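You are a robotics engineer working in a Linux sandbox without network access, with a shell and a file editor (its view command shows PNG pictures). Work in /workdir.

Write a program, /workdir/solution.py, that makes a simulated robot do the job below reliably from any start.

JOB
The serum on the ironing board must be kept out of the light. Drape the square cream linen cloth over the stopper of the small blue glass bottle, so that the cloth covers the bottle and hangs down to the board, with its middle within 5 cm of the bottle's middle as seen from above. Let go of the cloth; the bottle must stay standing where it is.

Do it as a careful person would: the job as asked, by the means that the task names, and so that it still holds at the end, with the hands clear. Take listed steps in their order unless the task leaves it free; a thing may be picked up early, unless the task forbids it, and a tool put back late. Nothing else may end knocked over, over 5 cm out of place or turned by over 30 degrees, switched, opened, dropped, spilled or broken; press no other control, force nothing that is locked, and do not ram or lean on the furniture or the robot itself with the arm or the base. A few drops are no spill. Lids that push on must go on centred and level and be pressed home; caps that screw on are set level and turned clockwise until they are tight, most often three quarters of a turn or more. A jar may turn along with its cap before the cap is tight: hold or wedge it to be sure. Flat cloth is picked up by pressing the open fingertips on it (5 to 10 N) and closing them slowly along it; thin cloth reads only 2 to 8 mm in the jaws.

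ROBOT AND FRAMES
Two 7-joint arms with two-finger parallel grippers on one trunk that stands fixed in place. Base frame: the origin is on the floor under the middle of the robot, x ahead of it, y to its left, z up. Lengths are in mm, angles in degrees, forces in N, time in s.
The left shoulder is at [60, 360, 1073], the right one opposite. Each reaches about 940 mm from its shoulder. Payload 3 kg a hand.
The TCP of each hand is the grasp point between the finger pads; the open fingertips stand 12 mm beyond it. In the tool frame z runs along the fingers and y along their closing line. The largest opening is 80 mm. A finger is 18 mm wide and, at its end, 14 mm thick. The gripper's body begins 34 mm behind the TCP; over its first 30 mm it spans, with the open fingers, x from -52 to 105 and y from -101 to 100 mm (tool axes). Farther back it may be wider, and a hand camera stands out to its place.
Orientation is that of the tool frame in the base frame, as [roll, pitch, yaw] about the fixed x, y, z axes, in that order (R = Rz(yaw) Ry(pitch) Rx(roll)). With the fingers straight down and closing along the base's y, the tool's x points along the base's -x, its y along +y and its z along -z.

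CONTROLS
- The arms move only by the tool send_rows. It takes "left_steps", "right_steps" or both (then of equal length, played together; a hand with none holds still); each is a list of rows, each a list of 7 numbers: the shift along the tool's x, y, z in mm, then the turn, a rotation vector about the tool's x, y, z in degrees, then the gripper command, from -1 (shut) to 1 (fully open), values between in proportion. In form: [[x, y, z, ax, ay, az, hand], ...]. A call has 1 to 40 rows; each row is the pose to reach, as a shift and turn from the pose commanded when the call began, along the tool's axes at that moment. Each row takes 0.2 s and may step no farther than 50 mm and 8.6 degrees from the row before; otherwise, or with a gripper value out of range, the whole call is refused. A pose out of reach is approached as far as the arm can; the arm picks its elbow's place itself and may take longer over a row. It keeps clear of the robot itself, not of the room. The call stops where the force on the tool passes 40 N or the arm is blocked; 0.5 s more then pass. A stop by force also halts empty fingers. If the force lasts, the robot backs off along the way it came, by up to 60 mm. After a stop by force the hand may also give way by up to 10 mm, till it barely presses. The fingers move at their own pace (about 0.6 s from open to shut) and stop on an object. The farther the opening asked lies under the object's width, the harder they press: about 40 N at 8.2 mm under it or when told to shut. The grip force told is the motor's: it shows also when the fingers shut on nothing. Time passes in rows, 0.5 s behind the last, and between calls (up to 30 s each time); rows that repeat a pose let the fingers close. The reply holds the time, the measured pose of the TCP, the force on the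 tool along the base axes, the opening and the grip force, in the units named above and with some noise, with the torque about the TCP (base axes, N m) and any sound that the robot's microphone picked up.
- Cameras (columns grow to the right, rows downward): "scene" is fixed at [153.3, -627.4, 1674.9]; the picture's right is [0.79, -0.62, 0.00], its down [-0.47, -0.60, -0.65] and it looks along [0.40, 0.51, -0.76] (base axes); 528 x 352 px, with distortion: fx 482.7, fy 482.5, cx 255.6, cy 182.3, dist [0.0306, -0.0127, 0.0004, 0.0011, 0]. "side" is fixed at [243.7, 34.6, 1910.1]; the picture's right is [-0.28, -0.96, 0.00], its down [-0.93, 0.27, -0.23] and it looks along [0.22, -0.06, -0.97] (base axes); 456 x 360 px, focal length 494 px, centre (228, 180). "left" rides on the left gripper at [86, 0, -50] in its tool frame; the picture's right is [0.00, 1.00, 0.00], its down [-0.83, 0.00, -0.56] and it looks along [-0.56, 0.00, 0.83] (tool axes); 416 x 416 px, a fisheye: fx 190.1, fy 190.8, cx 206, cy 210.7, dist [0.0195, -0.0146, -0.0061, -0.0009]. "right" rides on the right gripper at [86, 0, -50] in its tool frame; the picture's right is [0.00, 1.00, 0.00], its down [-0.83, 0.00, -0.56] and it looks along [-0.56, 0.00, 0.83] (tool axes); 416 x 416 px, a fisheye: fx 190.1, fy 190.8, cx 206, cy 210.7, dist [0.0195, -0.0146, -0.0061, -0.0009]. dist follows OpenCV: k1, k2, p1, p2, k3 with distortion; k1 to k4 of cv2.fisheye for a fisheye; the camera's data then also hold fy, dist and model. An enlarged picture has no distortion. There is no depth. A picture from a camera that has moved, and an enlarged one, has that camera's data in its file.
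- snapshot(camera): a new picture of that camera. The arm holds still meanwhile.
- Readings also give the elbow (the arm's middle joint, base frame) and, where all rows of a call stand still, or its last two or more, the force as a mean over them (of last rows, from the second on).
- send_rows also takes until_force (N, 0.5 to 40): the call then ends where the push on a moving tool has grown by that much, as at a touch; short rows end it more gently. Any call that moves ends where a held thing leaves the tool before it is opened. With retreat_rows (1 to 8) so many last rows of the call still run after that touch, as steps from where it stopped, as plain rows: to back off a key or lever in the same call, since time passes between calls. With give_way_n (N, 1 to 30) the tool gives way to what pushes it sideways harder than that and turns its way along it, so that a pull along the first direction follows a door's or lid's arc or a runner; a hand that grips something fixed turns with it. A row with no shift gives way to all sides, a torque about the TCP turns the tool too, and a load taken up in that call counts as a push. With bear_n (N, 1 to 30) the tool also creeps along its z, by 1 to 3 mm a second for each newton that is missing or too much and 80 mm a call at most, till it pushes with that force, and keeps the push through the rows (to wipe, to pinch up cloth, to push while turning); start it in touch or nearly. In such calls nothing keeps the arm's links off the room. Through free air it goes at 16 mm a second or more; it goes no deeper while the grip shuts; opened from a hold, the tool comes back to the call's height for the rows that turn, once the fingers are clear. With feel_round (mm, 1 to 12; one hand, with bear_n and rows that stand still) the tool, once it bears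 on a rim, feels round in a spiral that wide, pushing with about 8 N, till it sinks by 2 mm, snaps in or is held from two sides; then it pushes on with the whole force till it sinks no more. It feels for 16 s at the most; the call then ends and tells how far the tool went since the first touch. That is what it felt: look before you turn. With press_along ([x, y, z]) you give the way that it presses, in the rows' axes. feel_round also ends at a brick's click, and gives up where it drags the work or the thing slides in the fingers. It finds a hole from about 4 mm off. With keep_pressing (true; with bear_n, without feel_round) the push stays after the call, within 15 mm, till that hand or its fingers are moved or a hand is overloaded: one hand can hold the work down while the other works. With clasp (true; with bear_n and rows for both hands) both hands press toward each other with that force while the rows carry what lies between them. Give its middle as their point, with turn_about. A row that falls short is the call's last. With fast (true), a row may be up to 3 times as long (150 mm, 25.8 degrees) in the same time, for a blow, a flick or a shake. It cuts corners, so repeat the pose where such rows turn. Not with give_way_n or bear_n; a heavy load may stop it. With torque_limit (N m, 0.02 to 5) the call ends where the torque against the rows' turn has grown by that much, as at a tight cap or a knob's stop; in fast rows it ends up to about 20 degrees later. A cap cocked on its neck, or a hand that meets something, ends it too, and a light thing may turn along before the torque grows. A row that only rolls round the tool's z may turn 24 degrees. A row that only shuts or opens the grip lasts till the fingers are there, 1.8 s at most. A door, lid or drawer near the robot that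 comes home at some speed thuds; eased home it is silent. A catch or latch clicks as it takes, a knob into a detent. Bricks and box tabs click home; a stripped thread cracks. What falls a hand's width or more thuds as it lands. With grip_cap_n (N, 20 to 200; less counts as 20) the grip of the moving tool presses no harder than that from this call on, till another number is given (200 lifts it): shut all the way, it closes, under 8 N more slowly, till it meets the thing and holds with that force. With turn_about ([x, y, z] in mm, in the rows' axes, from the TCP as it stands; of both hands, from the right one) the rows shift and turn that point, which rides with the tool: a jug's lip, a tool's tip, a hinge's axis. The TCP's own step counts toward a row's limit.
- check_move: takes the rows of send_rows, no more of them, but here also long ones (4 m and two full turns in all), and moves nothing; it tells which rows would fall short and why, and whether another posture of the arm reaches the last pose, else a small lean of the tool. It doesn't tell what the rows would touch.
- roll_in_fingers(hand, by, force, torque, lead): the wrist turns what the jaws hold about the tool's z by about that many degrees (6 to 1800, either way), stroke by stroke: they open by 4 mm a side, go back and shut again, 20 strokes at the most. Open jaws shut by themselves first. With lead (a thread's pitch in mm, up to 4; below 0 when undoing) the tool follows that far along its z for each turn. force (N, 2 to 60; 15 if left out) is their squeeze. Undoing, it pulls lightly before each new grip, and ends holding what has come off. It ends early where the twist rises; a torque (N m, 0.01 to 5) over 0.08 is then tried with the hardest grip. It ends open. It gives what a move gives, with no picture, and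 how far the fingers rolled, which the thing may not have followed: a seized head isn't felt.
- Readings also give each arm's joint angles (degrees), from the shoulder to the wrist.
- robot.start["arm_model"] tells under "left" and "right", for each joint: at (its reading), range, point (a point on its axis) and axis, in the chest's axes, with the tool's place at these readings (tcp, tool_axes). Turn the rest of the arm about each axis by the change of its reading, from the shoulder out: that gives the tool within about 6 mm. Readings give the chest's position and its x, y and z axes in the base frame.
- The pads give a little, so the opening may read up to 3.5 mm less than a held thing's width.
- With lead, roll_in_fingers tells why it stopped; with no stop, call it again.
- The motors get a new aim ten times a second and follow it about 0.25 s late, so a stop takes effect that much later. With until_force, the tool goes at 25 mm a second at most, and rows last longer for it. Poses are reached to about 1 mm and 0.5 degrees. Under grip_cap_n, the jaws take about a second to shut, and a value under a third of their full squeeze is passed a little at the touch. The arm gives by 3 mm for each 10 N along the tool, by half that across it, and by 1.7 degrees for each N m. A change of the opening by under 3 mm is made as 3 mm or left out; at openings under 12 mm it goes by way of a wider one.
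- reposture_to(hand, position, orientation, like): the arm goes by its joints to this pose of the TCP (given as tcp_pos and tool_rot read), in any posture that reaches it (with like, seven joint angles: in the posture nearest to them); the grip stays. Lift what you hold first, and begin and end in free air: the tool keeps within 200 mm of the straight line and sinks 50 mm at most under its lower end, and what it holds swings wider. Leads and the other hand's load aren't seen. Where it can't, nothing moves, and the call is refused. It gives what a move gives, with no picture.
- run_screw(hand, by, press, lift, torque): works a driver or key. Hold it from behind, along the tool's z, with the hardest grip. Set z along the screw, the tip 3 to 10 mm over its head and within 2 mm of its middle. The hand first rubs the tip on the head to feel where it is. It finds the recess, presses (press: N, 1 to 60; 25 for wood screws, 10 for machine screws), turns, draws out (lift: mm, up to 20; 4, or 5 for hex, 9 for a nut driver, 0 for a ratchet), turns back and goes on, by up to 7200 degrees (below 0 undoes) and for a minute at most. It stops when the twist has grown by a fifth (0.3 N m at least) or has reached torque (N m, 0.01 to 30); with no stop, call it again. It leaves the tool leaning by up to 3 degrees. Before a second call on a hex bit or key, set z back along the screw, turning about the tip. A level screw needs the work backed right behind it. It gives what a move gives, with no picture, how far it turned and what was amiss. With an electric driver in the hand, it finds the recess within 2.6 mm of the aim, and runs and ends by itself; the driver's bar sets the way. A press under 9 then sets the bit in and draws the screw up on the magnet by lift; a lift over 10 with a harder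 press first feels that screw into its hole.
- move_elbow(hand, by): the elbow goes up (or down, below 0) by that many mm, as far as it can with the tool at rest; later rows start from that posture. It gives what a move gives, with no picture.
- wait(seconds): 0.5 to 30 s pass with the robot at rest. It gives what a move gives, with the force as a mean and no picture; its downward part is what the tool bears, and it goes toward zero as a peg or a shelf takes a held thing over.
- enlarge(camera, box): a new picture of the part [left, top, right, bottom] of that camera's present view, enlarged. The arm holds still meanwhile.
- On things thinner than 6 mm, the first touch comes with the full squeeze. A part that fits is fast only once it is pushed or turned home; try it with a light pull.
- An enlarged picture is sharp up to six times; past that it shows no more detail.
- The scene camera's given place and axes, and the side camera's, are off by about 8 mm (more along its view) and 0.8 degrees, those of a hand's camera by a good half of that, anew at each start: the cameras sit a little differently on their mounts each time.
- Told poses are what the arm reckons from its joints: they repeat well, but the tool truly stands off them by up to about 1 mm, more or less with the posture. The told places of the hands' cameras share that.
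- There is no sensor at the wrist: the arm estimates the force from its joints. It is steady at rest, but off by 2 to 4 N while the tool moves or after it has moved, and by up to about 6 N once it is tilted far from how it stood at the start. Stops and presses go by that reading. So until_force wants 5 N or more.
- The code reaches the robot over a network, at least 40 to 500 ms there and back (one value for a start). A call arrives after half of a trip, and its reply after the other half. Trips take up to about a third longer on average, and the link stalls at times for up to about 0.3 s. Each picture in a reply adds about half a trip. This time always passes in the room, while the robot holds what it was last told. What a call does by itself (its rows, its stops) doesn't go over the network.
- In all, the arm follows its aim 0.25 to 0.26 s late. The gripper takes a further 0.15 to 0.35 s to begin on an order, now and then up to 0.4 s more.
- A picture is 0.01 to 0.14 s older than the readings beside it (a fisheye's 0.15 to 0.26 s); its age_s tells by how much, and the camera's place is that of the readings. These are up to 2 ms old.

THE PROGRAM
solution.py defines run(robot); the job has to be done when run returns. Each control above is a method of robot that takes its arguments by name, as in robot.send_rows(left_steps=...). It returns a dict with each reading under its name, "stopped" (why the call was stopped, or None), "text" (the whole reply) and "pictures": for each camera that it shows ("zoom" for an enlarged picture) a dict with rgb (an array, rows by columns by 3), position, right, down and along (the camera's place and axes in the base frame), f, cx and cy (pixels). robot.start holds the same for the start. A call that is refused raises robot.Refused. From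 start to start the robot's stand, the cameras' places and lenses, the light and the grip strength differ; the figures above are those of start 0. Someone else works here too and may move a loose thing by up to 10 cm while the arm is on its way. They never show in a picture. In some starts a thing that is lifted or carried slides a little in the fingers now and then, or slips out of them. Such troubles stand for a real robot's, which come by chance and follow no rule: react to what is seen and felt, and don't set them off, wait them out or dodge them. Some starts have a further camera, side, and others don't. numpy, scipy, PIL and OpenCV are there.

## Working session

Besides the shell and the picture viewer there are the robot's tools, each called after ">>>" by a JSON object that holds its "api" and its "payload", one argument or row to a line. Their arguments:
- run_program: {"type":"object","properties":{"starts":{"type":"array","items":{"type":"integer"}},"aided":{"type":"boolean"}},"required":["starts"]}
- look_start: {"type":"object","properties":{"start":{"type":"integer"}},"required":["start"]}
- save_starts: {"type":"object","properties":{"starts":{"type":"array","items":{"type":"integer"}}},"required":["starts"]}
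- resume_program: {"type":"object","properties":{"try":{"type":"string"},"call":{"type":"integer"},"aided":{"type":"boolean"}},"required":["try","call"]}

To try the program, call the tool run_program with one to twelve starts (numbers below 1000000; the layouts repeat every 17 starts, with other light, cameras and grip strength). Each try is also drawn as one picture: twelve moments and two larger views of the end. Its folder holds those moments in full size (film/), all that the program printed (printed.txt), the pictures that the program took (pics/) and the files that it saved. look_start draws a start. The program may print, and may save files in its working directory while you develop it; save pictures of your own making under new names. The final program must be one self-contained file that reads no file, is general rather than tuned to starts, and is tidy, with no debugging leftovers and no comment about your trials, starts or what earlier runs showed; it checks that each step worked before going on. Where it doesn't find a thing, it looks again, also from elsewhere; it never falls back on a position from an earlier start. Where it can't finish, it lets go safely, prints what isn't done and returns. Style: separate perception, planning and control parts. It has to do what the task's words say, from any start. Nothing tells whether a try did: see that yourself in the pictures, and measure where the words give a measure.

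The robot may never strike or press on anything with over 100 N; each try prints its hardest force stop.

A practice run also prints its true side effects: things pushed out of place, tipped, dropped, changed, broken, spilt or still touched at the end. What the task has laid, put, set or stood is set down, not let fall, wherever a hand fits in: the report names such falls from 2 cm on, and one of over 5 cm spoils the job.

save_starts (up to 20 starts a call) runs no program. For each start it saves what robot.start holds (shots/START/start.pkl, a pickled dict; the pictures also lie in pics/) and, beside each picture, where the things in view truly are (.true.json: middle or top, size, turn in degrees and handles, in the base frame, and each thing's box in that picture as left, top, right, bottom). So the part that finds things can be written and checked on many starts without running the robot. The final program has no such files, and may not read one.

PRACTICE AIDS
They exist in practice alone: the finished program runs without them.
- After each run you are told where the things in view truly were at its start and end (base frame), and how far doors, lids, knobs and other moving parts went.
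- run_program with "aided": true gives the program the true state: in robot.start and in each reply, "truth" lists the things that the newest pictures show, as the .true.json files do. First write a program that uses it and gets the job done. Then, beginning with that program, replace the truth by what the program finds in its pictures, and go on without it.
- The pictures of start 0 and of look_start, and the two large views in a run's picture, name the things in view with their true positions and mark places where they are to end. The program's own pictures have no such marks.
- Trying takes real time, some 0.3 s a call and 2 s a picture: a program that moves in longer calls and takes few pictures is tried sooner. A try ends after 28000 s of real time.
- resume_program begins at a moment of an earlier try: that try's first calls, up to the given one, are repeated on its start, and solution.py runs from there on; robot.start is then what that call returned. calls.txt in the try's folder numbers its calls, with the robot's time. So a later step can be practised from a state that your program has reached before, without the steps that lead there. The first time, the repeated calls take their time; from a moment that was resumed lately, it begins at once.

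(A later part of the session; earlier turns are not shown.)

```bash
cd /workdir/dev && ls && wc -l main.py && sed -n 1,480p main.py
```

```text
build.sh
crop.py
ends.py
ld.py
lib0.py
m1.png
m2.png
m3.png
main.py
main_v1.py
main_v2.py
mont.py
o1.py
off.py
res.py
seq.py
summ.py
tile.py
var.py
var_misc.py
var_move.py
var_slip.py
wrap.py
958 main.py
"""Drape the linen cloth over the serum bottle.

The left hand pinches the cloth near the edge that faces the bottle, lifts that
edge, draws it over the stopper and lays it down on the far side, while the right
hand's camera watches the trailing edge. Lengths are in mm and angles in degrees,
in the robot's base frame; a "height" is measured from the board's top.
"""
import contextlib
import itertools
from dataclasses import dataclass

import cv2
import numpy as np
from scipy import ndimage
from scipy.spatial.transform import Rotation

HANDS = ("left", "right")

# The bottle.
BOTTLE_RADIUS = 19.0
STOPPER_RADIUS = 10.0
BOTTLE_HEIGHT = 74.0
BOTTLE_CENTROID = 30.0      # height of the middle of its silhouette

# What the hands keep out of.
CLOTHES = ((5.0, 262.0), (66.0, 163.0))   # (beyond the board's middle line, height of the hem)
IRON = ((0.0, 62.0), (40.0, 135.0))       # (beyond the iron's near side, height of the top)
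MARGIN = 9.0

# The gripper.
FINGERTIP = 12.0            # from the TCP to the fingertips
FINGER_WIDTH = 18.0
FULL_OPENING = 80.0
CAMERA_IN_TOOL = np.array([86.0, 0.0, -50.0])

# Looking.
LOOKOUT_X, LOOKOUT_Z = 400.0, 1180.0
LOOKOUTS = ({"y": (200.0, -200.0), "lean": 10.0}, {"y": (320.0, -60.0), "lean": 10.0},
            {"y": (60.0, -320.0), "lean": 10.0}, {"y": (200.0, -200.0), "lean": 25.0})
WATCH_HEIGHT = 290.0
LOOSE = 60.0                # a pose for looking may be missed by this much

# Pinching and draping.
PINCH_OPENING = 64.0
NARROW_OPENING = 34.0       # for pinching an edge that is folded over
PINCH_INSET = 10.0          # from the cloth's edge to the nearer fingertip
TOUCH_FORCE = 6.0
PINCH_FORCE = 7.0
SLIDE_OPENING = 16.0
SLIDE_FORCE = 5.0
HELD_WIDTH = 0.7            # jaws that read less than this are empty
LEAN = 15.0                 # the wrist leans back, away from the hanging clothes
LEANS = (LEAN, LEAN + 3, LEAN - 8)
HOVER_HEIGHT = 70.0
CLEAR_HEIGHT = 155.0        # over the things on the board and under the clothes
CARRY_HEIGHT = 130.0
HAND_SPACING = 270.0
RELEASE_OPENING = 30.0
TRAIL = 155.0               # from the trailing edge to the bottle when laying begins
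SPAN = 115.0                # from the trailing edge to the pinch, at least, in a full-length hold
LAY_REACH = 72.0            # from the bottle to the pinch when it is let go
LAY_HEIGHT = 54.0

# Judging the drape.
DRAPE_HEIGHT = 20.0         # mean height of the draped cloth
BUNCHING = 14.0             # the folds on the laid side hold more cloth than their outline shows
CENTRED = 42.0              # accepted offset of the cloth's middle
SPECK = 10.0                # a blue patch narrower than this is not a gap in the cover
FLAT = 0.92                 # share of its full area that an unfolded cloth shows
MAX_ROUNDS = 10


class Trouble(Exception):
    """A step did not work; the job starts another round from a new look."""


def unit(vector):
    return vector / np.linalg.norm(vector)


def across(direction):
    """The horizontal direction a quarter turn to the left of this one."""
    return np.array([-direction[1], direction[0]])


# --------------------------------------------------------------------------------------
# Perception
# --------------------------------------------------------------------------------------

CELL = 2.5
GRID = np.stack(np.meshgrid(np.arange(200.0, 950.0, CELL), np.arange(-650.0, 600.0, CELL),
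                            indexing="ij"), axis=-1)


class View:
    """One picture: its camera model, its colour measures and what hides parts of it."""

    def __init__(self, name, picture, readings):
        self.on_hand = name in HANDS
        self.origin = np.array(picture["position"], float)
        self.axes = np.array([picture[key] for key in ("right", "down", "along")], float)
        self.focal = np.array([picture["f"], picture.get("fy", picture["f"])], float)
        self.centre = np.array([picture["cx"], picture["cy"]], float)
        self.fisheye = picture.get("model") == "fisheye"
        self.dist = np.array(picture.get("dist", np.zeros(5)), float)
        self.arms = [arm_capsules(readings, hand) for hand in HANDS if hand != name]

        rgb = np.asarray(picture["rgb"], np.float32)
        self.grey = rgb.mean(axis=2)
        red, green, blue = np.log(cv2.GaussianBlur(rgb, (0, 0), 0.8) + 2.0).transpose(2, 0, 1)
        self.light = green
        # Shadows are both warmer and darker than lit board: the last term cancels them.
        self.cream = (red + green) / 2 - blue + 0.12 * green
        self.burnt_out = rgb.max(axis=2) > 246      # on the board, only raised cloth is this bright
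        self.usable = self._usable_pixels() & (green > np.log(14.0))
        neutral = self.usable & (green > np.log(60.0))
        blueness, tealness = (shade - np.median(shade[neutral]) if neutral.any() else shade
                              for shade in (blue - green, green - red))
        self.blue = self.usable & (blueness > 0.24)
        self.teal = self.usable & (tealness > 0.25) & ~self.blue

    def _usable_pixels(self):
        """Leaves out a hand camera's dark rim and the part that shows its own gripper."""
        if not self.on_hand:
            return np.ones(self.grey.shape, bool)
        rows, columns = np.indices(self.grey.shape)
        offset = np.stack([columns, rows], axis=-1) - self.centre
        rays = self.rays(offset.reshape(-1, 2) + self.centre) @ self.axes.T
        above_fingers = (rays[:, 1] < 0.25 * rays[:, 2]).reshape(self.grey.shape)
        return above_fingers & (np.linalg.norm(offset, axis=-1) < min(self.grey.shape) / 2 - 10)

    def _distort(self, angle):
        """Distance from the picture's centre, in focal lengths, of a ray at this angle."""
        if self.fisheye:
            return angle * np.polyval([*self.dist[3::-1], 1.0], angle ** 2)
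        radius = np.tan(angle)
        return radius * np.polyval([self.dist[1], self.dist[0], 1.0], radius ** 2)

    def project(self, points):
        local = (points - self.origin) @ self.axes.T
        radius = np.linalg.norm(local[..., :2], axis=-1, keepdims=True) + 1e-9
        angle = np.minimum(np.arctan2(radius, local[..., 2:]), 1.4)
        return self.centre + self.focal * local[..., :2] / radius * self._distort(angle)

    def rays(self, pixels):
        flat = (np.asarray(pixels, float) - self.centre) / self.focal
        radius = np.linalg.norm(flat, axis=-1, keepdims=True) + 1e-9
        angles = np.linspace(0.0, 1.4 if self.fisheye else 0.9, 400)
        angle = np.interp(radius, self._distort(angles), angles)
        return np.concatenate([flat / radius * np.sin(angle), np.cos(angle)], axis=-1) @ self.axes

    def sample(self, image, points):
        """The image's values where a two-dimensional array of points appears in it."""
        pixels = self.project(points).astype(np.float32)
        return cv2.remap(image.astype(np.float32), pixels, None, cv2.INTER_LINEAR)

    def sees(self, points):
        """Which points lie in the usable part of the picture with no arm before them."""
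        seen = self.sample(self.usable, points) > 0.99
        offsets = points - self.origin
        lengths = np.linalg.norm(offsets, axis=-1)
        for centre, radius in itertools.chain(*self.arms):
            along = offsets @ (centre - self.origin) / lengths
            off_ray = np.sum((centre - self.origin) ** 2) - along ** 2
            seen &= (along < 0) | (along > lengths + radius) | (off_ray > radius ** 2)
        return seen

    def blue_patches(self, least):
        """The connected blue patches that have at least this many pixels."""
        labels, _ = ndimage.label(self.blue)
        patches = ndimage.value_indices(labels, ignore_value=0).values()
        return [Patch(self, self.rays(np.stack([columns, rows], axis=-1)))
                for rows, columns in patches if len(rows) >= least]

    def strike(self, rays, z):
        """The (x, y) places where rays meet a level plane."""
        return self.origin[:2] + rays[..., :2] * (z - self.origin[2]) / rays[..., 2:]


class Patch:
    """A blue patch in one picture: the bottle, a part of it, or something else."""

    def __init__(self, view, rays):
        self.view, self.rays = view, rays
        self.ray = unit(rays.mean(axis=0))

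    def width(self, point):
        """The side of a square of the patch's area, if it is as far away as this point."""
        return np.sqrt(len(self.rays)) / self.view.focal[0] * np.linalg.norm(point - self.view.origin)

    def centroid(self, board):
        z = board.z + BOTTLE_CENTROID
        return np.append(self.view.strike(self.ray, z), z)

    def is_whole_bottle(self, board):
        return self.ray[2] < -0.75 and self.width(self.centroid(board)) > 31

    def place(self, board):
        """Where the bottle stands, given that the patch includes the top of its stopper."""
        top = self.rays[np.argsort(self.rays[:, 2])[-1 - len(self.rays) // 40:]].mean(axis=0)
        return self.view.strike(top, board.z + BOTTLE_HEIGHT) - 3.0 * unit(top[:2])

    def belongs_to(self, bottle, board):
        """Whether the patch lies within the outline of a bottle at this place."""
        outside = [np.linalg.norm(self.view.strike(self.rays, board.z + height) - bottle, axis=1)
                   - (BOTTLE_RADIUS if height < 50 else STOPPER_RADIUS)
                   for height in np.linspace(0.0, BOTTLE_HEIGHT, 20)]
        return np.percentile(np.min(outside, axis=0), 90) < 16


def arm_capsules(readings, hand):
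    """Spheres that enclose a hand and its forearm."""
    pose = read_pose(readings, hand)
    in_tool = [((0, 0, -10), 45), ((0, 70, -65), 50), ((0, -70, -65), 50), ((0, 0, -75), 60),
               (CAMERA_IN_TOOL, 35), ((0, 0, -140), 60), ((0, 0, -200), 75), ((0, 0, -255), 65)]
    spheres = [(pose.apply(point), radius) for point, radius in in_tool]
    wrist, elbow = pose.apply((0, 0, -207)), np.array(readings[hand + "_elbow"], float)
    return spheres + [(wrist + (elbow - wrist) * share, 100) for share in np.linspace(0.2, 1, 5)]


def plane(z):
    """The grid's points on a level plane."""
    return np.concatenate([GRID, np.full(GRID.shape[:2] + (1,), z)], axis=-1)


def disc(radius):
    size = 2 * int(round(radius / CELL)) + 1
    return cv2.getStructuringElement(cv2.MORPH_ELLIPSE, (size, size))


def morph(mask, operation, radius):
    return cv2.morphologyEx(mask.astype(np.uint8), operation, disc(radius)) > 0


def largest_part(mask):
    labels, count = ndimage.label(mask)
    return labels == 1 + np.argmax(np.bincount(labels.ravel())[1:]) if count else mask


def hull(mask):
    filled = np.zeros(mask.shape, np.uint8)
    if mask.any():
        cv2.fillConvexPoly(filled, cv2.convexHull(cv2.findNonZero(mask.astype(np.uint8))), 1)
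    return filled > 0


def covers(mask, points):
    """Whether the mask is set at these (x, y) points."""
    cells = np.round((np.asarray(points) - GRID[0, 0]) / CELL).astype(int)
    cells = np.clip(cells, 0, np.array(mask.shape) - 1)
    return mask[cells[..., 0], cells[..., 1]]


def meeting_point(patches):
    """The point nearest to the middle rays of these patches."""
    normals = [np.eye(3) - np.outer(patch.ray, patch.ray) for patch in patches]
    pulls = [normal @ patch.view.origin for normal, patch in zip(normals, patches)]
    return np.linalg.lstsq(sum(normals), sum(pulls), rcond=None)[0]


def bottle_candidates(views):
    """Places where several cameras see a blue thing of the bottle's size, best first."""
    patches = [patch for view in views for patch in view.blue_patches(least=10)]

    def fits(patch, point):
        reach = (point - patch.view.origin) @ patch.ray
        miss = np.linalg.norm(point - patch.view.origin - reach * patch.ray)
        return reach > 0 and miss < 10 + 0.025 * reach and 28 < patch.width(point) < 70

    found = []
    for first, second in itertools.combinations(patches, 2):
        if first.view is second.view or abs(first.ray @ second.ray) > 0.98:
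            continue
        point = meeting_point([first, second])
        in_reach = 250 < point[0] < 900 and abs(point[1]) < 550 and 600 < point[2] < 1150
        if in_reach and fits(first, point) and fits(second, point):
            support = [patch for patch in patches if fits(patch, point)]
            close = [patch for patch in support if patch.view.on_hand]
            found.append((len(support) + len(close), meeting_point(close if len(close) > 1 else support)))
    return [point for _, point in sorted(found, key=lambda entry: -entry[0])]


def split_surface(view, z, seed):
    """Tell bare board from cream cloth on the plane z; the seed is mostly bare board.

    Returns the masks (seen, bare, cream). The board's colour is followed as a smooth
    function of place, since the light on it is uneven.
    """
    points = plane(z)
    seen = view.sees(points)
    cream, light = (cv2.GaussianBlur(view.sample(image, points), (0, 0), 0.8)
                    for image in (view.cream, view.light))
    start = seed & seen & (view.sample(view.blue | view.teal, points) < 0.01)
    if start.sum() < 400:
        return (np.zeros_like(seen),) * 3
    burnt_out = view.sample(view.burnt_out, points) > 0.3
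    lit = seen & ~burnt_out & (np.abs(light - np.median(light[start]) + 0.1) < 0.55)
    x, y = ((GRID - GRID[start].mean(axis=0)) / 300.0).transpose(2, 0, 1)
    terms = np.stack([np.ones_like(x), x, y, x * x, x * y, y * y], axis=-1)
    excess = cream - np.percentile(cream[start], 25)
    for _ in range(4):
        labels, _ = ndimage.label(morph(lit & (np.abs(excess) < 0.035), cv2.MORPH_OPEN, 7.5))
        bare = np.isin(labels, labels[start & (labels > 0)])
        if not bare.any():
            return (np.zeros_like(seen),) * 3
        known = terms[bare]
        stiffness = np.diag([0, 1, 1, 5, 5, 5]) * 0.002 * len(known)
        excess = cream - terms @ np.linalg.solve(known.T @ known + stiffness, known.T @ cream[bare])
    return seen, bare, seen & ((excess > 0.05) | burnt_out)


@dataclass
class Board:
    z: float
    top: np.ndarray         # mask on GRID
    near: float             # x of the long edges
    far: float
    iron: float             # y of the iron's near side

    @property
    def middle(self):
        return (self.near + self.far) / 2


def find_board(views, bottle, z):
    """The board on which the bottle stands at this (x, y) place and level, or None."""
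    seed = np.linalg.norm(GRID - bottle, axis=-1) < 110
    views = [view for view in views if view.on_hand]
    bare = largest_part(np.any([split_surface(view, z, seed)[1] for view in views], axis=0))
    if bare.sum() * CELL ** 2 < 40000:
        return None
    x, y = GRID[..., 0], GRID[..., 1]
    columns = bare.any(axis=0) & (np.abs(y[0] - bottle[1]) < 450)
    near = np.median(np.where(bare, x, np.inf).min(axis=0)[columns])
    far = np.median(np.where(bare, x, -np.inf).max(axis=0)[columns])
    end = np.median(np.where(bare, y, -np.inf).max(axis=1)[bare.any(axis=1)])
    between = (x >= near) & (x <= far)
    top = hull(bare & between & (y <= end))
    overhead = min(views, key=lambda view: abs(view.origin[1] - end))
    teal = morph(overhead.sample(overhead.teal, plane(z)) > 0.5, cv2.MORPH_OPEN, 5)
    teal = y[teal & between & (y > bottle[1])]
    return Board(z, top, near, far, teal.min() if len(teal) > 200 else end)


class Cloth:
    """The cloth's outline on the board."""

    def __init__(self, mask):
        self.mask = mask
        self.points = GRID[mask]
        self.area = len(self.points) * CELL ** 2
        self.middle = self.points.mean(axis=0)

    def axis(self, towards):
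        """The outward direction of the edge that best faces this way."""
        corners = cv2.boxPoints(cv2.minAreaRect(self.points.astype(np.float32)))
        sides = [unit(side) for side in (np.roll(corners, 1, axis=0) - corners).astype(float)]
        return max(sides, key=lambda side: side @ towards)

    def edge(self, outward):
        """The two corners of the edge that faces this way."""
        return np.array([self.points[np.argmax(self.points @ (outward + side * across(outward)))]
                         for side in (-1, 1)])

    def rim(self, start, outward):
        """The last point of the cloth on the line through start, going outward."""
        line = start + np.outer(np.arange(-200.0, 500.0), outward)
        inside = line[covers(self.mask, line)]
        return inside[-1] if len(inside) else None

    def reach(self, start, outward):
        """How far the cloth extends from start in this direction, in a band around that line."""
        rims = [self.rim(start + aside * across(outward), outward) for aside in range(-60, 61, 15)]
        reaches = [(rim - start) @ outward for rim in rims if rim is not None]
        return np.median(reaches) if reaches else None

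    def length(self, direction):
        return sum(self.reach(self.middle, side * direction) or 0.0 for side in (-1, 1))


def find_cloth(views, board, height=0.0):
    """The cloth's outline at this height, or None; each place is judged by the nearest camera."""
    inside = morph(board.top, cv2.MORPH_ERODE, 7.5)
    cloth, nearest = np.zeros_like(inside), np.full(inside.shape, np.inf)
    for view in views:
        seen, _, cream = split_surface(view, board.z + height, inside)
        distance = np.where(seen, np.linalg.norm(GRID - view.origin[:2], axis=-1), np.inf)
        cloth = np.where(distance < nearest, cream, cloth)
        nearest = np.minimum(nearest, distance)
    cloth = morph(cloth & inside, cv2.MORPH_CLOSE, 2.5)
    cloth = largest_part(morph(cloth, cv2.MORPH_OPEN, 5))
    if cloth.sum() * CELL ** 2 < 6000:
        return None
    return Cloth(ndimage.binary_fill_holes(cloth | (hull(cloth) & np.isinf(nearest))))


def cloth_has_moved(views, board, cloth):
    """Whether bare board shows where the cloth was."""
    inside, well_within = morph(board.top, cv2.MORPH_ERODE, 7.5), morph(cloth.mask, cv2.MORPH_ERODE, 15)
    bare = np.any([split_surface(view, board.z, inside & ~cloth.mask)[1] for view in views], axis=0)
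    return (bare & well_within).sum() * CELL ** 2 > 1000


def blue_on_board(views, board):
    """The blue patches that can be the bottle or a part of it, widest first."""
    found = []
    for view in views:
        for patch in view.blue_patches(least=4):
            if patch.rays[:, 2].max() < -0.1:
                centroid = patch.centroid(board)
                width = patch.width(centroid)
                foot = view.strike(patch.ray, board.z)
                if width < 75 and covers(board.top, centroid[:2] if width > 30 else foot):
                    found.append((width, patch))
    return sorted(found, key=lambda entry: -entry[0])


def height_at(views, board, place):
    """Height of the textured surface over a place, by matching two views; None if unsure."""
    offsets = np.stack(np.meshgrid(*[np.arange(-18.0, 19.0)] * 2), axis=-1)
    heights = np.arange(0.0, 130.0, 2.0)
    details = [view.grey - cv2.GaussianBlur(view.grey, (0, 0), 3.0) for view in views]
    scores = []
    for height in heights:
        patch = np.concatenate([place + offsets, np.full((37, 37, 1), board.z + height)], axis=-1)
        first, second = (view.sample(detail, patch).ravel() for view, detail in zip(views, details))
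        scores.append(first @ second / (np.linalg.norm(first) * np.linalg.norm(second) + 1e-6))
    return heights[np.argmax(scores)] if max(scores) > 0.5 else None


# --------------------------------------------------------------------------------------
# Planning
# --------------------------------------------------------------------------------------

@dataclass
class Pose:
    position: np.ndarray
    rotation: Rotation

    def apply(self, points):
        return self.position + self.rotation.apply(points)

    def raised(self, by):
        return Pose(self.position + (0.0, 0.0, by), self.rotation)

    def distance(self, other):
        """How far (mm) and by how much of a turn (degrees) the other pose is away."""
        turn = (self.rotation.inv() * other.rotation).magnitude()
        return np.linalg.norm(other.position - self.position), np.degrees(turn)

    def towards(self, other, share):
        turn = (self.rotation.inv() * other.rotation).as_rotvec()
        return Pose(self.position + share * (other.position - self.position),
                    self.rotation * Rotation.from_rotvec(share * turn))


def read_pose(readings, hand):
    return Pose(np.array(readings[hand + "_tcp_pos"], float),
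                Rotation.from_euler("xyz", readings[hand + "_tool_rot"], degrees=True))


def pointing(heading, lean):
    """Fingers down, then leaning forward; at heading 0 they close along y, camera behind."""
    return Rotation.from_euler("yz", [180.0 - lean, heading], degrees=True)


def hand_at(board, place, height, heading=0.0, lean=0.0):
    """The pose with the fingertips at this height over an (x, y) place."""
    rotation = pointing(heading, lean)
    return Pose(np.array([*place, board.z + height]) - rotation.apply((0, 0, FINGERTIP)), rotation)


def closing_heading(direction):
    """The heading at which the fingers close along this direction."""
    return (np.degrees(np.arctan2(direction[1], direction[0])) % 180.0) - 90.0


def box_points(*spans):
    return np.stack(np.meshgrid(*[np.linspace(*span) for span in spans]), axis=-1).reshape(-1, 3)
```

```bash
cd /workdir/dev && sed -n 480,1000p main.py
```

```text
# Points all over the gripper's body, its camera, the wrist and the fingers, in the tool frame.
BODY_POINTS = np.concatenate([
    box_points((-32, 32, 5), (-101, 101, 15), (-100, -34, 3)),
    box_points((-52, -52, 1), (-80, 20, 5), (-100, -55, 2)),
    box_points((67, 105, 3), (-19, 19, 3), (-70, -34, 2)),
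    [(48 * np.cos(angle), 48 * np.sin(angle), z)
     for angle in np.radians(np.arange(0, 360, 22.5)) for z in np.linspace(-290, -100, 8)]])
FINGER_POINTS = box_points((-12, 12, 2), (-50, 50, 5), (-30, FINGERTIP, 3))


def is_clear(pose, board, bottle):
    """Whether the hand keeps its margin from the board, the bottle, the iron and the clothes."""
    x, y, height = (pose.apply(BODY_POINTS) - (0.0, 0.0, board.z)).T
    beside_bottle = np.hypot(x - bottle[0], y - bottle[1]) - BOTTLE_RADIUS
    gaps = [height, np.maximum(beside_bottle - 3.0, height - BOTTLE_HEIGHT - 5.0)]
    x, y, height = (pose.apply(np.concatenate([BODY_POINTS, FINGER_POINTS])) - (0.0, 0.0, board.z)).T
    gaps += [np.maximum(board.iron + beyond - y, height - top) for beyond, top in IRON]
    gaps += [np.maximum(board.middle + beyond - x, hem - height) for beyond, hem in CLOTHES]
    return min(gap.min() for gap in gaps) >= MARGIN


def path_to_lookout(now, y, lean):
    """Back towards the robot, then up and across, to look for the board from there."""
    rotation = pointing(0.0, lean)
    return [Pose(np.array([LOOKOUT_X, *now.position[1:]]), rotation),
            Pose(np.array([LOOKOUT_X, y, max(now.position[2], LOOKOUT_Z)]), rotation)]


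def watch_pose(board, y):
    """High over the board's near half, with the camera looking across the whole width."""
    return hand_at(board, (board.middle - 80.0, y), WATCH_HEIGHT)


def oblique_pose(board, target, heading, distance, height):
    """A pose whose camera looks at a place on the board from this heading."""
    rotation = pointing(heading, LEAN)
    back = -distance * np.array([np.cos(np.radians(heading)), np.sin(np.radians(heading))])
    return Pose(np.array([*(target + back), board.z + height]) - rotation.apply(CAMERA_IN_TOOL), rotation)


def pinch_opening(folded):
    """The more of the cloth's length lies folded away, the less of it the pinch may gather."""
    return float(np.interp(folded, (15.0, 45.0), (PINCH_OPENING, NARROW_OPENING)))


def plan_pinch(cloth, outward, opening, board, bottle):
    """The clear pose nearest to the middle of this edge with both fingertips on the cloth."""
    middle = cloth.edge(outward).mean(axis=0)
    options = itertools.product(range(-70, 71, 10), (0, 12, -12, 24, -24), (0, 8, 16), LEANS)

    def cost(option):
        aside, turn, deeper, lean = option
        return abs(aside) + 0.8 * abs(turn) + 1.5 * deeper + abs(lean - LEAN)

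    for aside, turn, deeper, lean in sorted(options, key=cost):
        rim = cloth.rim(middle + aside * across(outward), outward)
        if rim is not None:
            place = rim - (PINCH_INSET + opening / 2 + deeper) * outward
            pose = hand_at(board, place, 0.0, closing_heading(outward) + turn, lean)
            if can_press(pose, opening, cloth.mask, board, bottle):
                return pose
    return None


def plan_slide(cloth, outward, board, bottle):
    """The clear pose for pressing on the cloth as far out in this direction as possible."""
    inner = morph(cloth.mask, cv2.MORPH_ERODE, 12.5)
    places = GRID[::3, ::3][inner[::3, ::3]]
    offsets = places - cloth.middle
    merit = offsets @ outward - 0.7 * np.abs(offsets @ across(outward))
    for place in places[np.argsort(-merit)[:np.sum(merit > 0)]]:
        for heading, lean in itertools.product((0, 30, -30, 60, -60), LEANS[:2]):
            pose = hand_at(board, place, 0.0, heading, lean)
            if can_press(pose, SLIDE_OPENING, inner, board, bottle):
                return pose
    return None


def can_press(pose, opening, mask, board, bottle):
    """Whether both fingertips come down on the mask, off the bottle, with the hand clear."""
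    tips = pose.apply([(0, side * opening / 2, FINGERTIP) for side in (-1, 0, 1)])[:, :2]
    off_bottle = np.linalg.norm(tips - bottle, axis=1).min() > BOTTLE_RADIUS + 35
    return off_bottle and covers(mask, tips).all() and is_clear(pose.raised(3.0), board, bottle)


def carry_pose(board, bottle, place, height, direction):
    """The hand over this place, leaning back just as far as the clothes require."""
    for lean in np.arange(LEAN, 61.0, 3.0):
        pose = hand_at(board, place, height, closing_heading(direction), lean)
        if is_clear(pose, board, bottle):
            return pose
    return None


def plan_lay(board, bottle, direction, begin, span):
    """A straight path from begin, over the stopper, down to the lowest clear place beyond it.

    The less cloth spans from the trailing edge to the pinch, the sooner the path ends.
    """
    farthest = max(LAY_REACH - 0.8 * max(SPAN - span, 0.0), 10.0)
    options = [(reach, height) for reach in farthest - np.arange(0.0, 25.0, 6.0)
               for height in np.arange(LAY_HEIGHT if reach > 58 else BOTTLE_HEIGHT + 15, 140.0, 4.0)]
    for reach, height in sorted(options, key=lambda option: option[1] - option[0]):
        path = [carry_pose(board, bottle, bottle + direction * along, up, direction)
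                for along, up in np.linspace((begin, CARRY_HEIGHT), (reach, height), 6)[1:]]
        if all(pose is not None for pose in path):
            return path
    raise Trouble("there is no room to lay the cloth beyond the bottle")


def lowest_clear(pose, board, bottle):
    """The pose straight below this one where the hand comes nearest to the board."""
    while pose.position[2] > board.z + FINGERTIP + 15 and is_clear(pose.raised(-5.0), board, bottle):
        pose = pose.raised(-5.0)
    return pose


# --------------------------------------------------------------------------------------
# Control
# --------------------------------------------------------------------------------------

class Arms:
    """Moves the two hands and keeps the latest readings."""

    def __init__(self, robot):
        self.robot = robot
        self.readings = robot.start
        self.opening = {hand: self.width(hand) for hand in HANDS}

    def pose(self, hand):
        return read_pose(self.readings, hand)

    def fingertips(self, hand):
        return self.pose(hand).apply((0, 0, FINGERTIP))[:2]

    def width(self, hand):
        return self.readings[hand + "_grip_width"]

    def holds(self, hand):
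        return self.opening[hand] == 0 and self.width(hand) > HELD_WIDTH

    def look(self, *cameras):
        views = []
        for camera in cameras:
            reply = self.robot.snapshot(camera=camera)
            self.readings = {**self.readings, **reply}
            views.append(View(camera, reply["pictures"][camera], self.readings))
        return views

    def _send(self, steps, **options):
        """Play (pose, opening) steps for each hand; returns why they were stopped, if so."""
        for first in range(0, max(map(len, steps.values())), 40):
            rows = {}
            for hand, hand_steps in steps.items():
                now = self.pose(hand)
                back = now.rotation.inv()
                rows[hand + "_steps"] = [
                    [*back.apply(pose.position - now.position).tolist(),
                     *(back * pose.rotation).as_rotvec(degrees=True).tolist(),
                     float(np.clip(2 * opening / FULL_OPENING - 1, -1, 1))]
                    for pose, opening in hand_steps[first:first + 40]]
                self.opening[hand] = hand_steps[-1][1]
            self.readings = self.robot.send_rows(**rows, **options)
            if self.readings["stopped"]:
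                return self.readings["stopped"]
        return None

    def _steps(self, hand, path, stride, opening=None):
        opening = self.opening[hand] if opening is None else opening
        steps, last = [], self.pose(hand)
        for pose in path:
            shift, turn = last.distance(pose)
            count = int(max(shift / stride, turn / 6.0)) + 1
            steps += [(last.towards(pose, (index + 1) / count), opening) for index in range(count)]
            last = pose
        return steps

    def move(self, paths, stride=28.0, opening=None, tolerance=12.0, **options):
        """Take each named hand through its poses, and make sure that it arrives."""
        steps = {hand: self._steps(hand, path, stride, opening) for hand, path in paths.items()}
        longest = max(map(len, steps.values()))
        stopped = self._send({hand: rows + rows[-1:] * (longest - len(rows))
                              for hand, rows in steps.items()}, **options)
        if stopped:
            raise Trouble(stopped)
        for hand, path in paths.items():
            shift, turn = self.pose(hand).distance(path[-1])
            if max(shift, 2 * turn) > tolerance:
                raise Trouble(f"the {hand} hand fell short of its goal")

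    def grip(self, hand, opening):
        self._send({hand: [(self.pose(hand), opening)] * 2})

    def touch(self, hand, pose, doubt):
        """Lower the fingertips onto a surface within doubt of this pose; returns its z.

        The force reading is noisy, so a contact counts once a short, slow push gets no deeper.
        """
        self.move({hand: [pose.raised(doubt)]}, stride=14.0)
        felt = False
        for _ in range(10):
            before = self.pose(hand)
            goal, stride = (before.raised(-5.0), 1.0) if felt else (pose.raised(-doubt), 2.5)
            stopped = self._send({hand: self._steps(hand, [goal], stride)}, until_force=TOUCH_FORCE)
            after = self.pose(hand)
            if felt and before.position[2] - after.position[2] < 1.5:
                return min(after.apply((side * FINGER_WIDTH / 2, 0, FINGERTIP))[2] for side in (-1, 1))
            if not felt and not stopped:
                break
            felt = bool(stopped)
        raise Trouble("the board was not felt where it was seen")

    def pinch(self, hand):
        """Press on the cloth and close the fingers slowly along it."""
        pose, wide = self.pose(hand), self.opening[hand]
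        openings = [wide] * 3 + list(np.arange(wide - 7.0, 11.0, -7.0)) + [0.0] * 3
        self._send({hand: [(pose, opening) for opening in openings]}, bear_n=PINCH_FORCE)

    def slide(self, hand, shift):
        """Press on the cloth and draw it along the board."""
        pose = self.pose(hand)
        goal = Pose(pose.position + (*shift, 0.0), pose.rotation)
        steps = [(pose, self.opening[hand])] * 3 + self._steps(hand, [goal], 9.0)
        stopped = self._send({hand: steps}, bear_n=SLIDE_FORCE)
        if stopped:
            raise Trouble(stopped)


# --------------------------------------------------------------------------------------
# The job
# --------------------------------------------------------------------------------------

class Job:
    def __init__(self, robot):
        self.robot = robot
        self.arms = Arms(robot)
        self.board = None
        self.bottle = None      # (x, y) where it was last seen
        self.side = None        # length of the cloth's edge
        self.forward = None     # the direction of the cloth's side edges, towards the bottle
        self.watch = None       # each hand's pose for looking at the board
        self.level_felt = False
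        self.missed = False     # the last pinch caught nothing
        self.drawn_back = False

    # ---- looking

    def recognise(self, views, z=None):
        """Find bottle, board and cloth together; returns the cloth, or None."""
        close = [view for view in views if view.on_hand]
        for point in bottle_candidates(views)[:4]:
            board = find_board(views, point[:2], point[2] - BOTTLE_CENTROID if z is None else z)
            cloth = board and find_cloth(close, board)
            if cloth:
                self.board, self.bottle, self.side = board, point[:2], np.sqrt(cloth.area)
                self.forward = cloth.axis(self.bottle - cloth.middle)
                self.watch = {"left": watch_pose(board, point[1] + 60.0),
                              "right": watch_pose(board, cloth.middle[1] - 170.0)}
                return cloth
        return None

    def search(self):
        """Find the things from where the hands are, or else from other places; returns the cloth."""
        cameras = list(self.robot.start["pictures"])
        for lookout in (None, *LOOKOUTS):
            if lookout:
                self.arms.move({hand: path_to_lookout(self.arms.pose(hand), y, lookout["lean"])
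                                for hand, y in zip(HANDS, lookout["y"])}, tolerance=LOOSE)
            cloth = self.recognise(self.arms.look(*cameras))
            if cloth:
                return cloth
        raise Trouble("the bottle and the cloth were not found")

    def measure_board(self, cloth):
        """The cameras give the board's level only roughly: feel it, then look again."""
        self.withdraw()
        cloth = self.recognise(self.arms.look("right", "left")) or cloth
        pose = hand_at(self.board, (self.board.middle - 60.0, cloth.middle[1]), 0.0, 0.0, LEAN)
        self.approach("right", pose, FULL_OPENING)
        self.board.z = z = self.arms.touch("right", pose, doubt=50.0)
        self.withdraw()
        self.recognise(self.arms.look("right", "left"), z)
        self.level_felt = True

    def stray_blue(self, views):
        """The widest blue patch that shows the bottle away from its known place, or None."""
        return next((patch for width, patch in blue_on_board(views, self.board)
                     if width > 12 and not patch.belongs_to(self.bottle, self.board)), None)

    def track_bottle(self, views):
        """Follow the bottle; a mere part of it counts only if it shows that the bottle was moved."""
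        whole = [patch for _, patch in blue_on_board(views, self.board) if patch.is_whole_bottle(self.board)]
        patch = min(whole, key=lambda patch: patch.ray[2]) if whole else self.stray_blue(views)
        if patch:
            self.bottle = patch.place(self.board)

    def survey(self):
        """Look from the watch poses, and from nearby if need be; returns the views and the cloth."""
        self.withdraw()
        for shift in (0.0, 70.0, -70.0):
            if shift:
                self.arms.move({hand: [Pose(pose.position + (-30.0, shift, 0.0), pose.rotation)]
                                for hand, pose in self.watch.items()}, tolerance=LOOSE)
            views = self.arms.look("right", "left")
            self.track_bottle(views)
            cloth = find_cloth(views, self.board)
            if cloth:
                return views, cloth
        raise Trouble("the cloth is not on the board")

    def faults(self, views, cloth):
        """What is wrong with the drape, as a list of phrases."""
        if np.linalg.norm(cloth.middle - self.bottle) > 2 * CENTRED:
            return ["the cloth is not over the bottle"]
        outline = find_cloth(views, self.board, height=DRAPE_HEIGHT) or cloth
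        middle = GRID[hull(outline.mask)].mean(axis=0) + BUNCHING * self.forward
        offset = np.linalg.norm(middle - self.bottle)
        left = self.watch["left"]
        for pose in (Pose(left.position - (0.0, 50.0, 0.0), left.rotation),
                     oblique_pose(self.board, self.bottle, -60.0, 250.0, 250.0)):
            self.arms.move({"left": [pose]}, tolerance=LOOSE)
            views = views + self.arms.look("left")
        self.withdraw()
        peak = height_at(views[1:3], self.board, self.bottle)
        DEBUG('check', peak=peak, sight=[w for w, _ in blue_on_board(views, self.board)], middle=middle - self.bottle, area=outline.area)
        faults = []
        if any(width > SPECK for width, _ in blue_on_board(views, self.board)):
            faults.append("a part of the bottle is uncovered")
        if offset > CENTRED:
            faults.append(f"the cloth's middle is {offset:.0f} mm from the bottle's")
        if peak is not None and peak < BOTTLE_HEIGHT - 30:
            faults.append("the cloth does not rest on the stopper")
        return faults

    # ---- moving

    def withdraw(self):
        """Bring the hands to their watch poses: up off the board, back from the clothes, across."""
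        for hand in sorted(HANDS, key=lambda hand: self.arms.pose(hand).position[2]):
            now, goal = self.arms.pose(hand), self.watch[hand]
            shift, turn = now.distance(goal)
            if shift > 15 or turn > 3:
                up = now.raised(max(0.0, self.board.z + CLEAR_HEIGHT - now.position[2]))
                back = Pose(np.array([min(goal.position[0], up.position[0]), *up.position[1:]]), up.rotation)
                self.arms.move({hand: [up, back, goal]}, tolerance=LOOSE)

    def approach(self, hand, pose, opening):
        """Bring a hand in under the clothes to hover over this pose, with the other out of its way."""
        other, outward = ("right", -1.0) if hand == "left" else ("left", 1.0)
        if outward * (self.arms.pose(other).position[1] - pose.position[1]) < HAND_SPACING - 20:
            self.arms.move({other: [watch_pose(self.board, pose.position[1] + outward * HAND_SPACING)]},
                           tolerance=LOOSE)
        above = pose.raised(CLEAR_HEIGHT - 25.0)
        x = min(self.arms.pose(hand).position[0], above.position[0])
        before = Pose(np.array([x, *above.position[1:]]), pose.rotation)
        self.arms.move({hand: [before, pose.raised(HOVER_HEIGHT + 25.0), pose.raised(HOVER_HEIGHT)]},
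                       opening=opening)

    def press_on(self, hand, pose, opening, cloth):
        """Set the fingertips on the cloth, checking from just above that nothing has moved."""
        self.approach(hand, pose, opening)
        views = self.arms.look(*HANDS)
        DEBUG('hover', closer=pose.position)
        if self.stray_blue(views) or cloth_has_moved(views, self.board, cloth):
            raise Trouble("the cloth or the bottle has moved")
        self.arms.touch(hand, pose, doubt=20.0)

    def carry(self, path, **options):
        self.arms.move({"left": path}, **options)
        if not self.arms.holds("left"):
            raise Trouble("the cloth slipped out of the fingers")

    def back_off(self):
        """Lower the cloth if it is held, let go of it and take the hands away, as far as each works."""
        if self.board is None:
            return
        if self.arms.holds("left"):
            low = lowest_clear(self.arms.pose("left"), self.board, self.bottle)
            with contextlib.suppress(Trouble, self.robot.Refused):
                self.arms.move({"left": [low]}, stride=10.0, until_force=8.0)
        with contextlib.suppress(Trouble, self.robot.Refused):
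            self.arms.grip("left", max(self.arms.opening["left"], RELEASE_OPENING))
            self.withdraw()

    # ---- the steps

    def pick_up(self, cloth):
        """Pinch the edge that faces the bottle; returns False if there is no room for that."""
        opening = PINCH_OPENING if self.missed else pinch_opening(self.side - cloth.length(self.forward))
        pose = plan_pinch(cloth, self.forward, opening, self.board, self.bottle)
        if pose is None:
            return False
        DEBUG('open', o=round(opening), length=round(cloth.length(self.forward)))
        self.press_on("left", pose, opening, cloth)
        self.arms.pinch("left")
        self.missed = not self.arms.holds("left")
        if self.missed:
            raise Trouble("the pinch caught no cloth")
        return True

    def drape(self, cloth):
        """Draw the held edge over the bottle and lay it down."""
        direction = unit(self.bottle - cloth.middle)
        along = min((self.arms.fingertips("left") - self.bottle) @ direction, -120.0)
        for _ in range(6):
            pose = carry_pose(self.board, self.bottle, self.bottle + direction * along, CARRY_HEIGHT, direction)
            if pose is None:
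                raise Trouble("there is no room to carry the cloth")
            self.carry([pose], stride=13.0)
            views = self.arms.look("right", "left")
            stray = self.stray_blue(views[1:])
            if stray:
                self.bottle = stray.place(self.board)
                direction = unit(self.bottle - cloth.middle)
            hanging = find_cloth(views[:1], self.board)
            trail = hanging and hanging.reach(self.bottle, -direction)
            if trail is None:
                raise Trouble("the cloth's trailing edge was not seen")
            gap = trail - TRAIL
            begin = (self.arms.fingertips("left") - self.bottle) @ direction
            DEBUG('drag', span=begin + trail, bottle=self.bottle, gap=gap, along=begin)
            if gap < 8 or begin > 0:
                break
            along = min(begin + (gap if gap < 80 else gap - 50), 5.0)
        path = plan_lay(self.board, self.bottle, direction, begin, begin + trail)
        self.carry(path[:2], stride=10.0)
        self.carry(path[2:], stride=10.0, until_force=9.0)
        DEBUG('laid', z=self.arms.pose("left").position[2] - self.board.z)
        self.arms.grip("left", RELEASE_OPENING)

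    def draw_back(self, cloth):
        """Slide the cloth off the bottle by its trailing edge, which also pulls its folds out."""
        pose = plan_slide(cloth, -self.forward, self.board, self.bottle)
        if pose is None:
            raise Trouble("there is no room to draw the cloth back")
        self.press_on("right", pose, SLIDE_OPENING, cloth)
        goal = self.bottle - self.forward * (self.side + 80.0)
        goal[0] = self.board.middle - 15.0
        self.arms.slide("right", goal - self.arms.fingertips("right"))

    def advance(self, cloth):
        """Drape the cloth if it lies ready for that; otherwise make it ready."""
        flat = cloth.area > FLAT * self.side ** 2
        if flat:
            self.forward = cloth.axis(self.bottle - cloth.middle)
        if (flat or self.drawn_back) and self.pick_up(cloth):
            self.drawn_back = False
            self.drape(cloth)
        else:
            self.draw_back(cloth)
            self.drawn_back = True

    def work(self):
        """Look, judge and act by turns; returns what is left undone, if anything."""
        for rounds_left in range(MAX_ROUNDS, -1, -1):
            try:
                if not self.level_felt:
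                    self.measure_board(self.search())
                views, cloth = self.survey()
                faults = self.faults(views, cloth)
                if not faults or not rounds_left:
                    return faults
                DEBUG('round', area=cloth.area / self.side ** 2, faults=faults, side=self.side, z=self.board.z)
                self.advance(cloth)
            except (Trouble, self.robot.Refused) as trouble:
                print(f"A step failed: {trouble}.")
                faults = [str(trouble)]
                self.back_off()
        return faults


def DEBUG(*a, **k): pass


def run(robot):
    faults = Job(robot).work()
    print("Not done: " + "; ".join(faults) + "." if faults else "Done: the cloth covers the bottle.")
```

```bash
cd /workdir/dev && cat build.sh wrap.py var.py; echo ------; cat var_slip.py; echo -----; cat res.py; echo ----; cat ends.py
```

```text
cd /workdir; cat dev/main.py dev/wrap.py dev/var.py > solution.py; python3 -c "import ast;ast.parse(open('solution.py').read())"


# ======== development wrapper ========
import pickle as _pickle, json as _json, traceback as _tb, zlib as _zlib
_run = run
class _Spy:
    def __init__(s, robot):
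        s._r = robot; s.start = robot.start; s.Refused = robot.Refused; s.truth = {}; s._note(robot.start); s.last = robot.start; s.n = 0; s.hook = None; s.shots = []; s.all = {k: v for k, v in robot.start.items() if k not in ('pictures', 'arm_model')}
    def _note(s, rep):
        t = rep.get('truth')
        if t:
            if isinstance(t, dict): t = t.get('things', t)
            for x in t: s.truth[x['name']] = x
    def __getattr__(s, name):
        f = getattr(s._r, name)
        def call(**k):
            if s.hook: k = s.hook(name, k) or k
            rep = f(**k); s._note(rep); s.n += 1
            s.all.update({a: b for a, b in rep.items() if a not in ('pictures', 'truth', 'text')}); s.last = s.all
            if name == 'send_rows' and ('short' in rep['text'] or rep['stopped'] and 'until_force' not in k): s.log('note', msg=str(rep['stopped']) + ' | '.join(l for l in rep['text'].split('\n') if 'short' in l)[:200])
            if name == 'send_rows' and ('until_force' in k or 'bear_n' in k):
                h = 'left' if 'left_steps' in k else 'right'
                open('force.txt', 'a').write(f"{s.n} {h} z={rep[h + '_tcp_pos'][2]} F={rep[h + '_ft_force']} stopped={rep['stopped']} {[a for a in k if 'steps' not in a]}\n")
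            if name == 'snapshot':
                p = dict(rep['pictures'][k['camera']]); p['rgb'] = cv2.imencode('.png', np.ascontiguousarray(p['rgb']))[1]
                s.shots.append(dict(n=s.n, cam=k['camera'], pic=p, readings=dict(s.all), truth=dict(s.truth)))
            return rep
        return call
def _js(o):
    if isinstance(o, (np.ndarray, np.floating, np.integer, np.bool_)): return np.round(np.asarray(o, float), 2).tolist()
    return str(o)
def run(robot):
    spy = _Spy(robot); g = globals()
    def log(tag, **k):
        with open('log.txt', 'a') as f:
            f.write(_json.dumps(dict(tag=tag, n=spy.n, t=spy.last.get('time'), w=[spy.last.get(h + '_grip_width') for h in HANDS], cloth=spy.truth.get('linen guest cloth'),
                                     tb=(spy.truth.get('serum bottle') or {}).get('centre'), **k), default=_js) + '\n')
    g['DEBUG'] = log; spy.log = log
    g['print'] = lambda *a: log('print', msg=' '.join(map(str, a)))
    rng = np.random.default_rng(_zlib.crc32(repr([robot.start['left_tcp_pos'], robot.start['right_tcp_pos'], robot.start['pictures']['scene']['rgb'][50, 50].tolist()]).encode()))
    var = _variant(rng, spy) or {}
    g.update(var); log('VAR', var=var)
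    try:
        _run(spy)
        if g.get('INSPECT'): _inspect(spy, log)
    except Exception:
        log('CRASH', msg=_tb.format_exc()[-300:])
    j = _jobs[-1]
    _pickle.dump(dict(shots=spy.shots, board=j.board and dict(vars(j.board)), bottle=j.bottle), open('shots.pkl', 'wb'))
_jobs = []
_init = Job.__init__
def _keep(self, robot): _init(self, robot); _jobs.append(self)
Job.__init__ = _keep
def _inspect(spy, log):
    j = _jobs[-1]; b = j.board; j.withdraw(); out = []
    def cam(heading, dist, h, lean):
        R = pointing(heading, lean); a = np.radians(heading)
        return Pose(np.array([j.bottle[0] - dist * np.cos(a), j.bottle[1] - dist * np.sin(a), b.z + h]) - R.apply(CAMERA_IN_TOOL), R)
    def count(v):
        P = np.array([[*(j.bottle + r * np.array([np.cos(a), np.sin(a)])), b.z + h] for a in np.linspace(0, 6.28, 12) for r, h in ((24, -3), (24, 45), (12, 70))])
        m = np.zeros(v.grey.shape, np.uint8); cv2.fillConvexPoly(m, cv2.convexHull(v.project(P).astype(np.int32)), 1)
        return int((v.blue & (m > 0)).sum())
    try: j.arms.move({'left': [cam(-50, 260, 190, 20), cam(-45, 250, 130, 22)], 'right': [cam(75, 330, 200, 22), cam(80, 300, 100, 25)]})
    except Trouble: pass
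    out += [count(v) for v in j.arms.look('left', 'right')]
    log('inspect', blue=out)
def _variant(rng, spy):
    return dict(INSPECT=True)
------
def _variant(rng, spy):
    mode = int(rng.integers(0, 4)); frac = float(rng.uniform(0.3, 0.95))
    st = dict(k=0, done=False, pinched=False)
    def hook(name, k):
        if name != 'send_rows' or st['done'] or 'left_steps' not in k: return
        rows = [list(r) for r in k['left_steps']]
        if k.get('bear_n') == PINCH_FORCE and not st['pinched']:
            st['pinched'] = True
            return
        if st['pinched']:
            st['k'] += 1
            if st['k'] == mode + 1:
                st['done'] = True
                i = max(1, int(frac * len(rows)))
                rows = rows[:i]
                rows += [rows[-1][:6] + [-0.6]] * 4 + [rows[-1][:6] + [-1.0]] * 3
                spy.log('SLIP')
                return dict(k, left_steps=rows)
    spy.hook = hook
    return dict(INSPECT=True, MODE=mode, FRAC=frac)
-----
import sys,json,glob,numpy as np
r=lambda a:np.round(a).astype(int).tolist()
for d in sorted(glob.glob(f'runs/{sys.argv[1]}_start*'),key=lambda d:int(d.split('start')[1].split('_')[0])):
    f=glob.glob(d+'/log.txt')
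    if not f: print(d,'nolog'); continue
    o=d.split('_')[1][5:]+' '
    for l in open(f[0]):
        e=json.loads(l); c=e['cloth']; B=np.array(e['tb'][:2]) if e['tb'] else np.zeros(2); t=e['tag']
        if t=='VAR': o+=str([round(v,1) if isinstance(v,float) else v for k,v in e['var'].items() if k!='INSPECT'])
        elif t=='round': o+='\n   #%d R z%d a%.2f %s'%(e['n'],e['z']-879,e['area'],'' if 'not over' in e['faults'][0] else e['faults'])
        elif t=='drag':
            o+=' d(%d s%d)'%(e['along'],e['span']); be=r(np.array(e['bottle'])-B)
        elif t=='laid': o+=' be%s laid z%d'%(be,e['z'])
        elif t=='check':
            o+=' CHK pk%s s%s m%s'%(e['peak'],r(e['sight']),r(e['middle']))
            if c: k=np.array(c['own_corners'])[:,:2]-B; o+=' TRUE%s top%d op%.2f w%d tr%s'%(r(np.array(c['centre'][:2])-B),c['top_z']-879,c['lies_open'],np.linalg.norm(k[0]-k[3]),r((k[0]+k[3])/2))
        elif t=='print': o+=' <%s t%d>'%(e['msg'][:70].replace('A step failed','TA').replace('Done: the cloth covers the bottle.','Done'),e['t'] or -1)
        elif t=='hover': o+=' h%s'%(e['closer'] and r(np.array(e['closer'][:2])-B),)
        elif t=='inspect': o+=' blue%s'%e['blue']
        else: o+=' %s %s'%(t,{k:v for k,v in e.items() if k not in('tag','n','t','w','cloth','tb')})
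    print(o.replace(', ',','))
----
import sys; sys.path.insert(0,'dev')
from ld import *
tiles=[]
for d in sorted(glob.glob(f'runs/{sys.argv[1]}_*')):
    P=load(d); row=[]
    S=P['shots']; T=np.array(S[-1]['truth']['serum bottle']['centre']) if S[-1]['truth'] else np.r_[P['bottle'],901]
    for s in [S[int(k)] for k in sys.argv[2].split(',')]:
        v=view(s); a=M.unit(T+(0,0,10)-v.origin); rt=M.unit(np.cross(a,(0,0,1))); dn=np.cross(a,rt); D=np.linalg.norm(T-v.origin)
        g=np.stack(np.meshgrid(np.linspace(-170,170,170),np.linspace(-130,130,130)),-1)
        pts=v.origin+a*D+g[...,:1]*rt+g[...,1:]*dn
        row.append(np.stack([v.sample(s['pic']['rgb'][...,k],pts) for k in (2,1,0)],-1).astype(np.uint8))
    im=np.hstack(row).copy(); cv2.putText(im,d.split('start')[1],(2,12),0,0.45,(0,255,255),1); tiles.append(im)
while len(tiles)%2: tiles.append(tiles[0]*0)
cv2.imwrite('/tmp/a.png',np.vstack([np.hstack(tiles[i:i+2]) for i in range(0,len(tiles),2)]))
```

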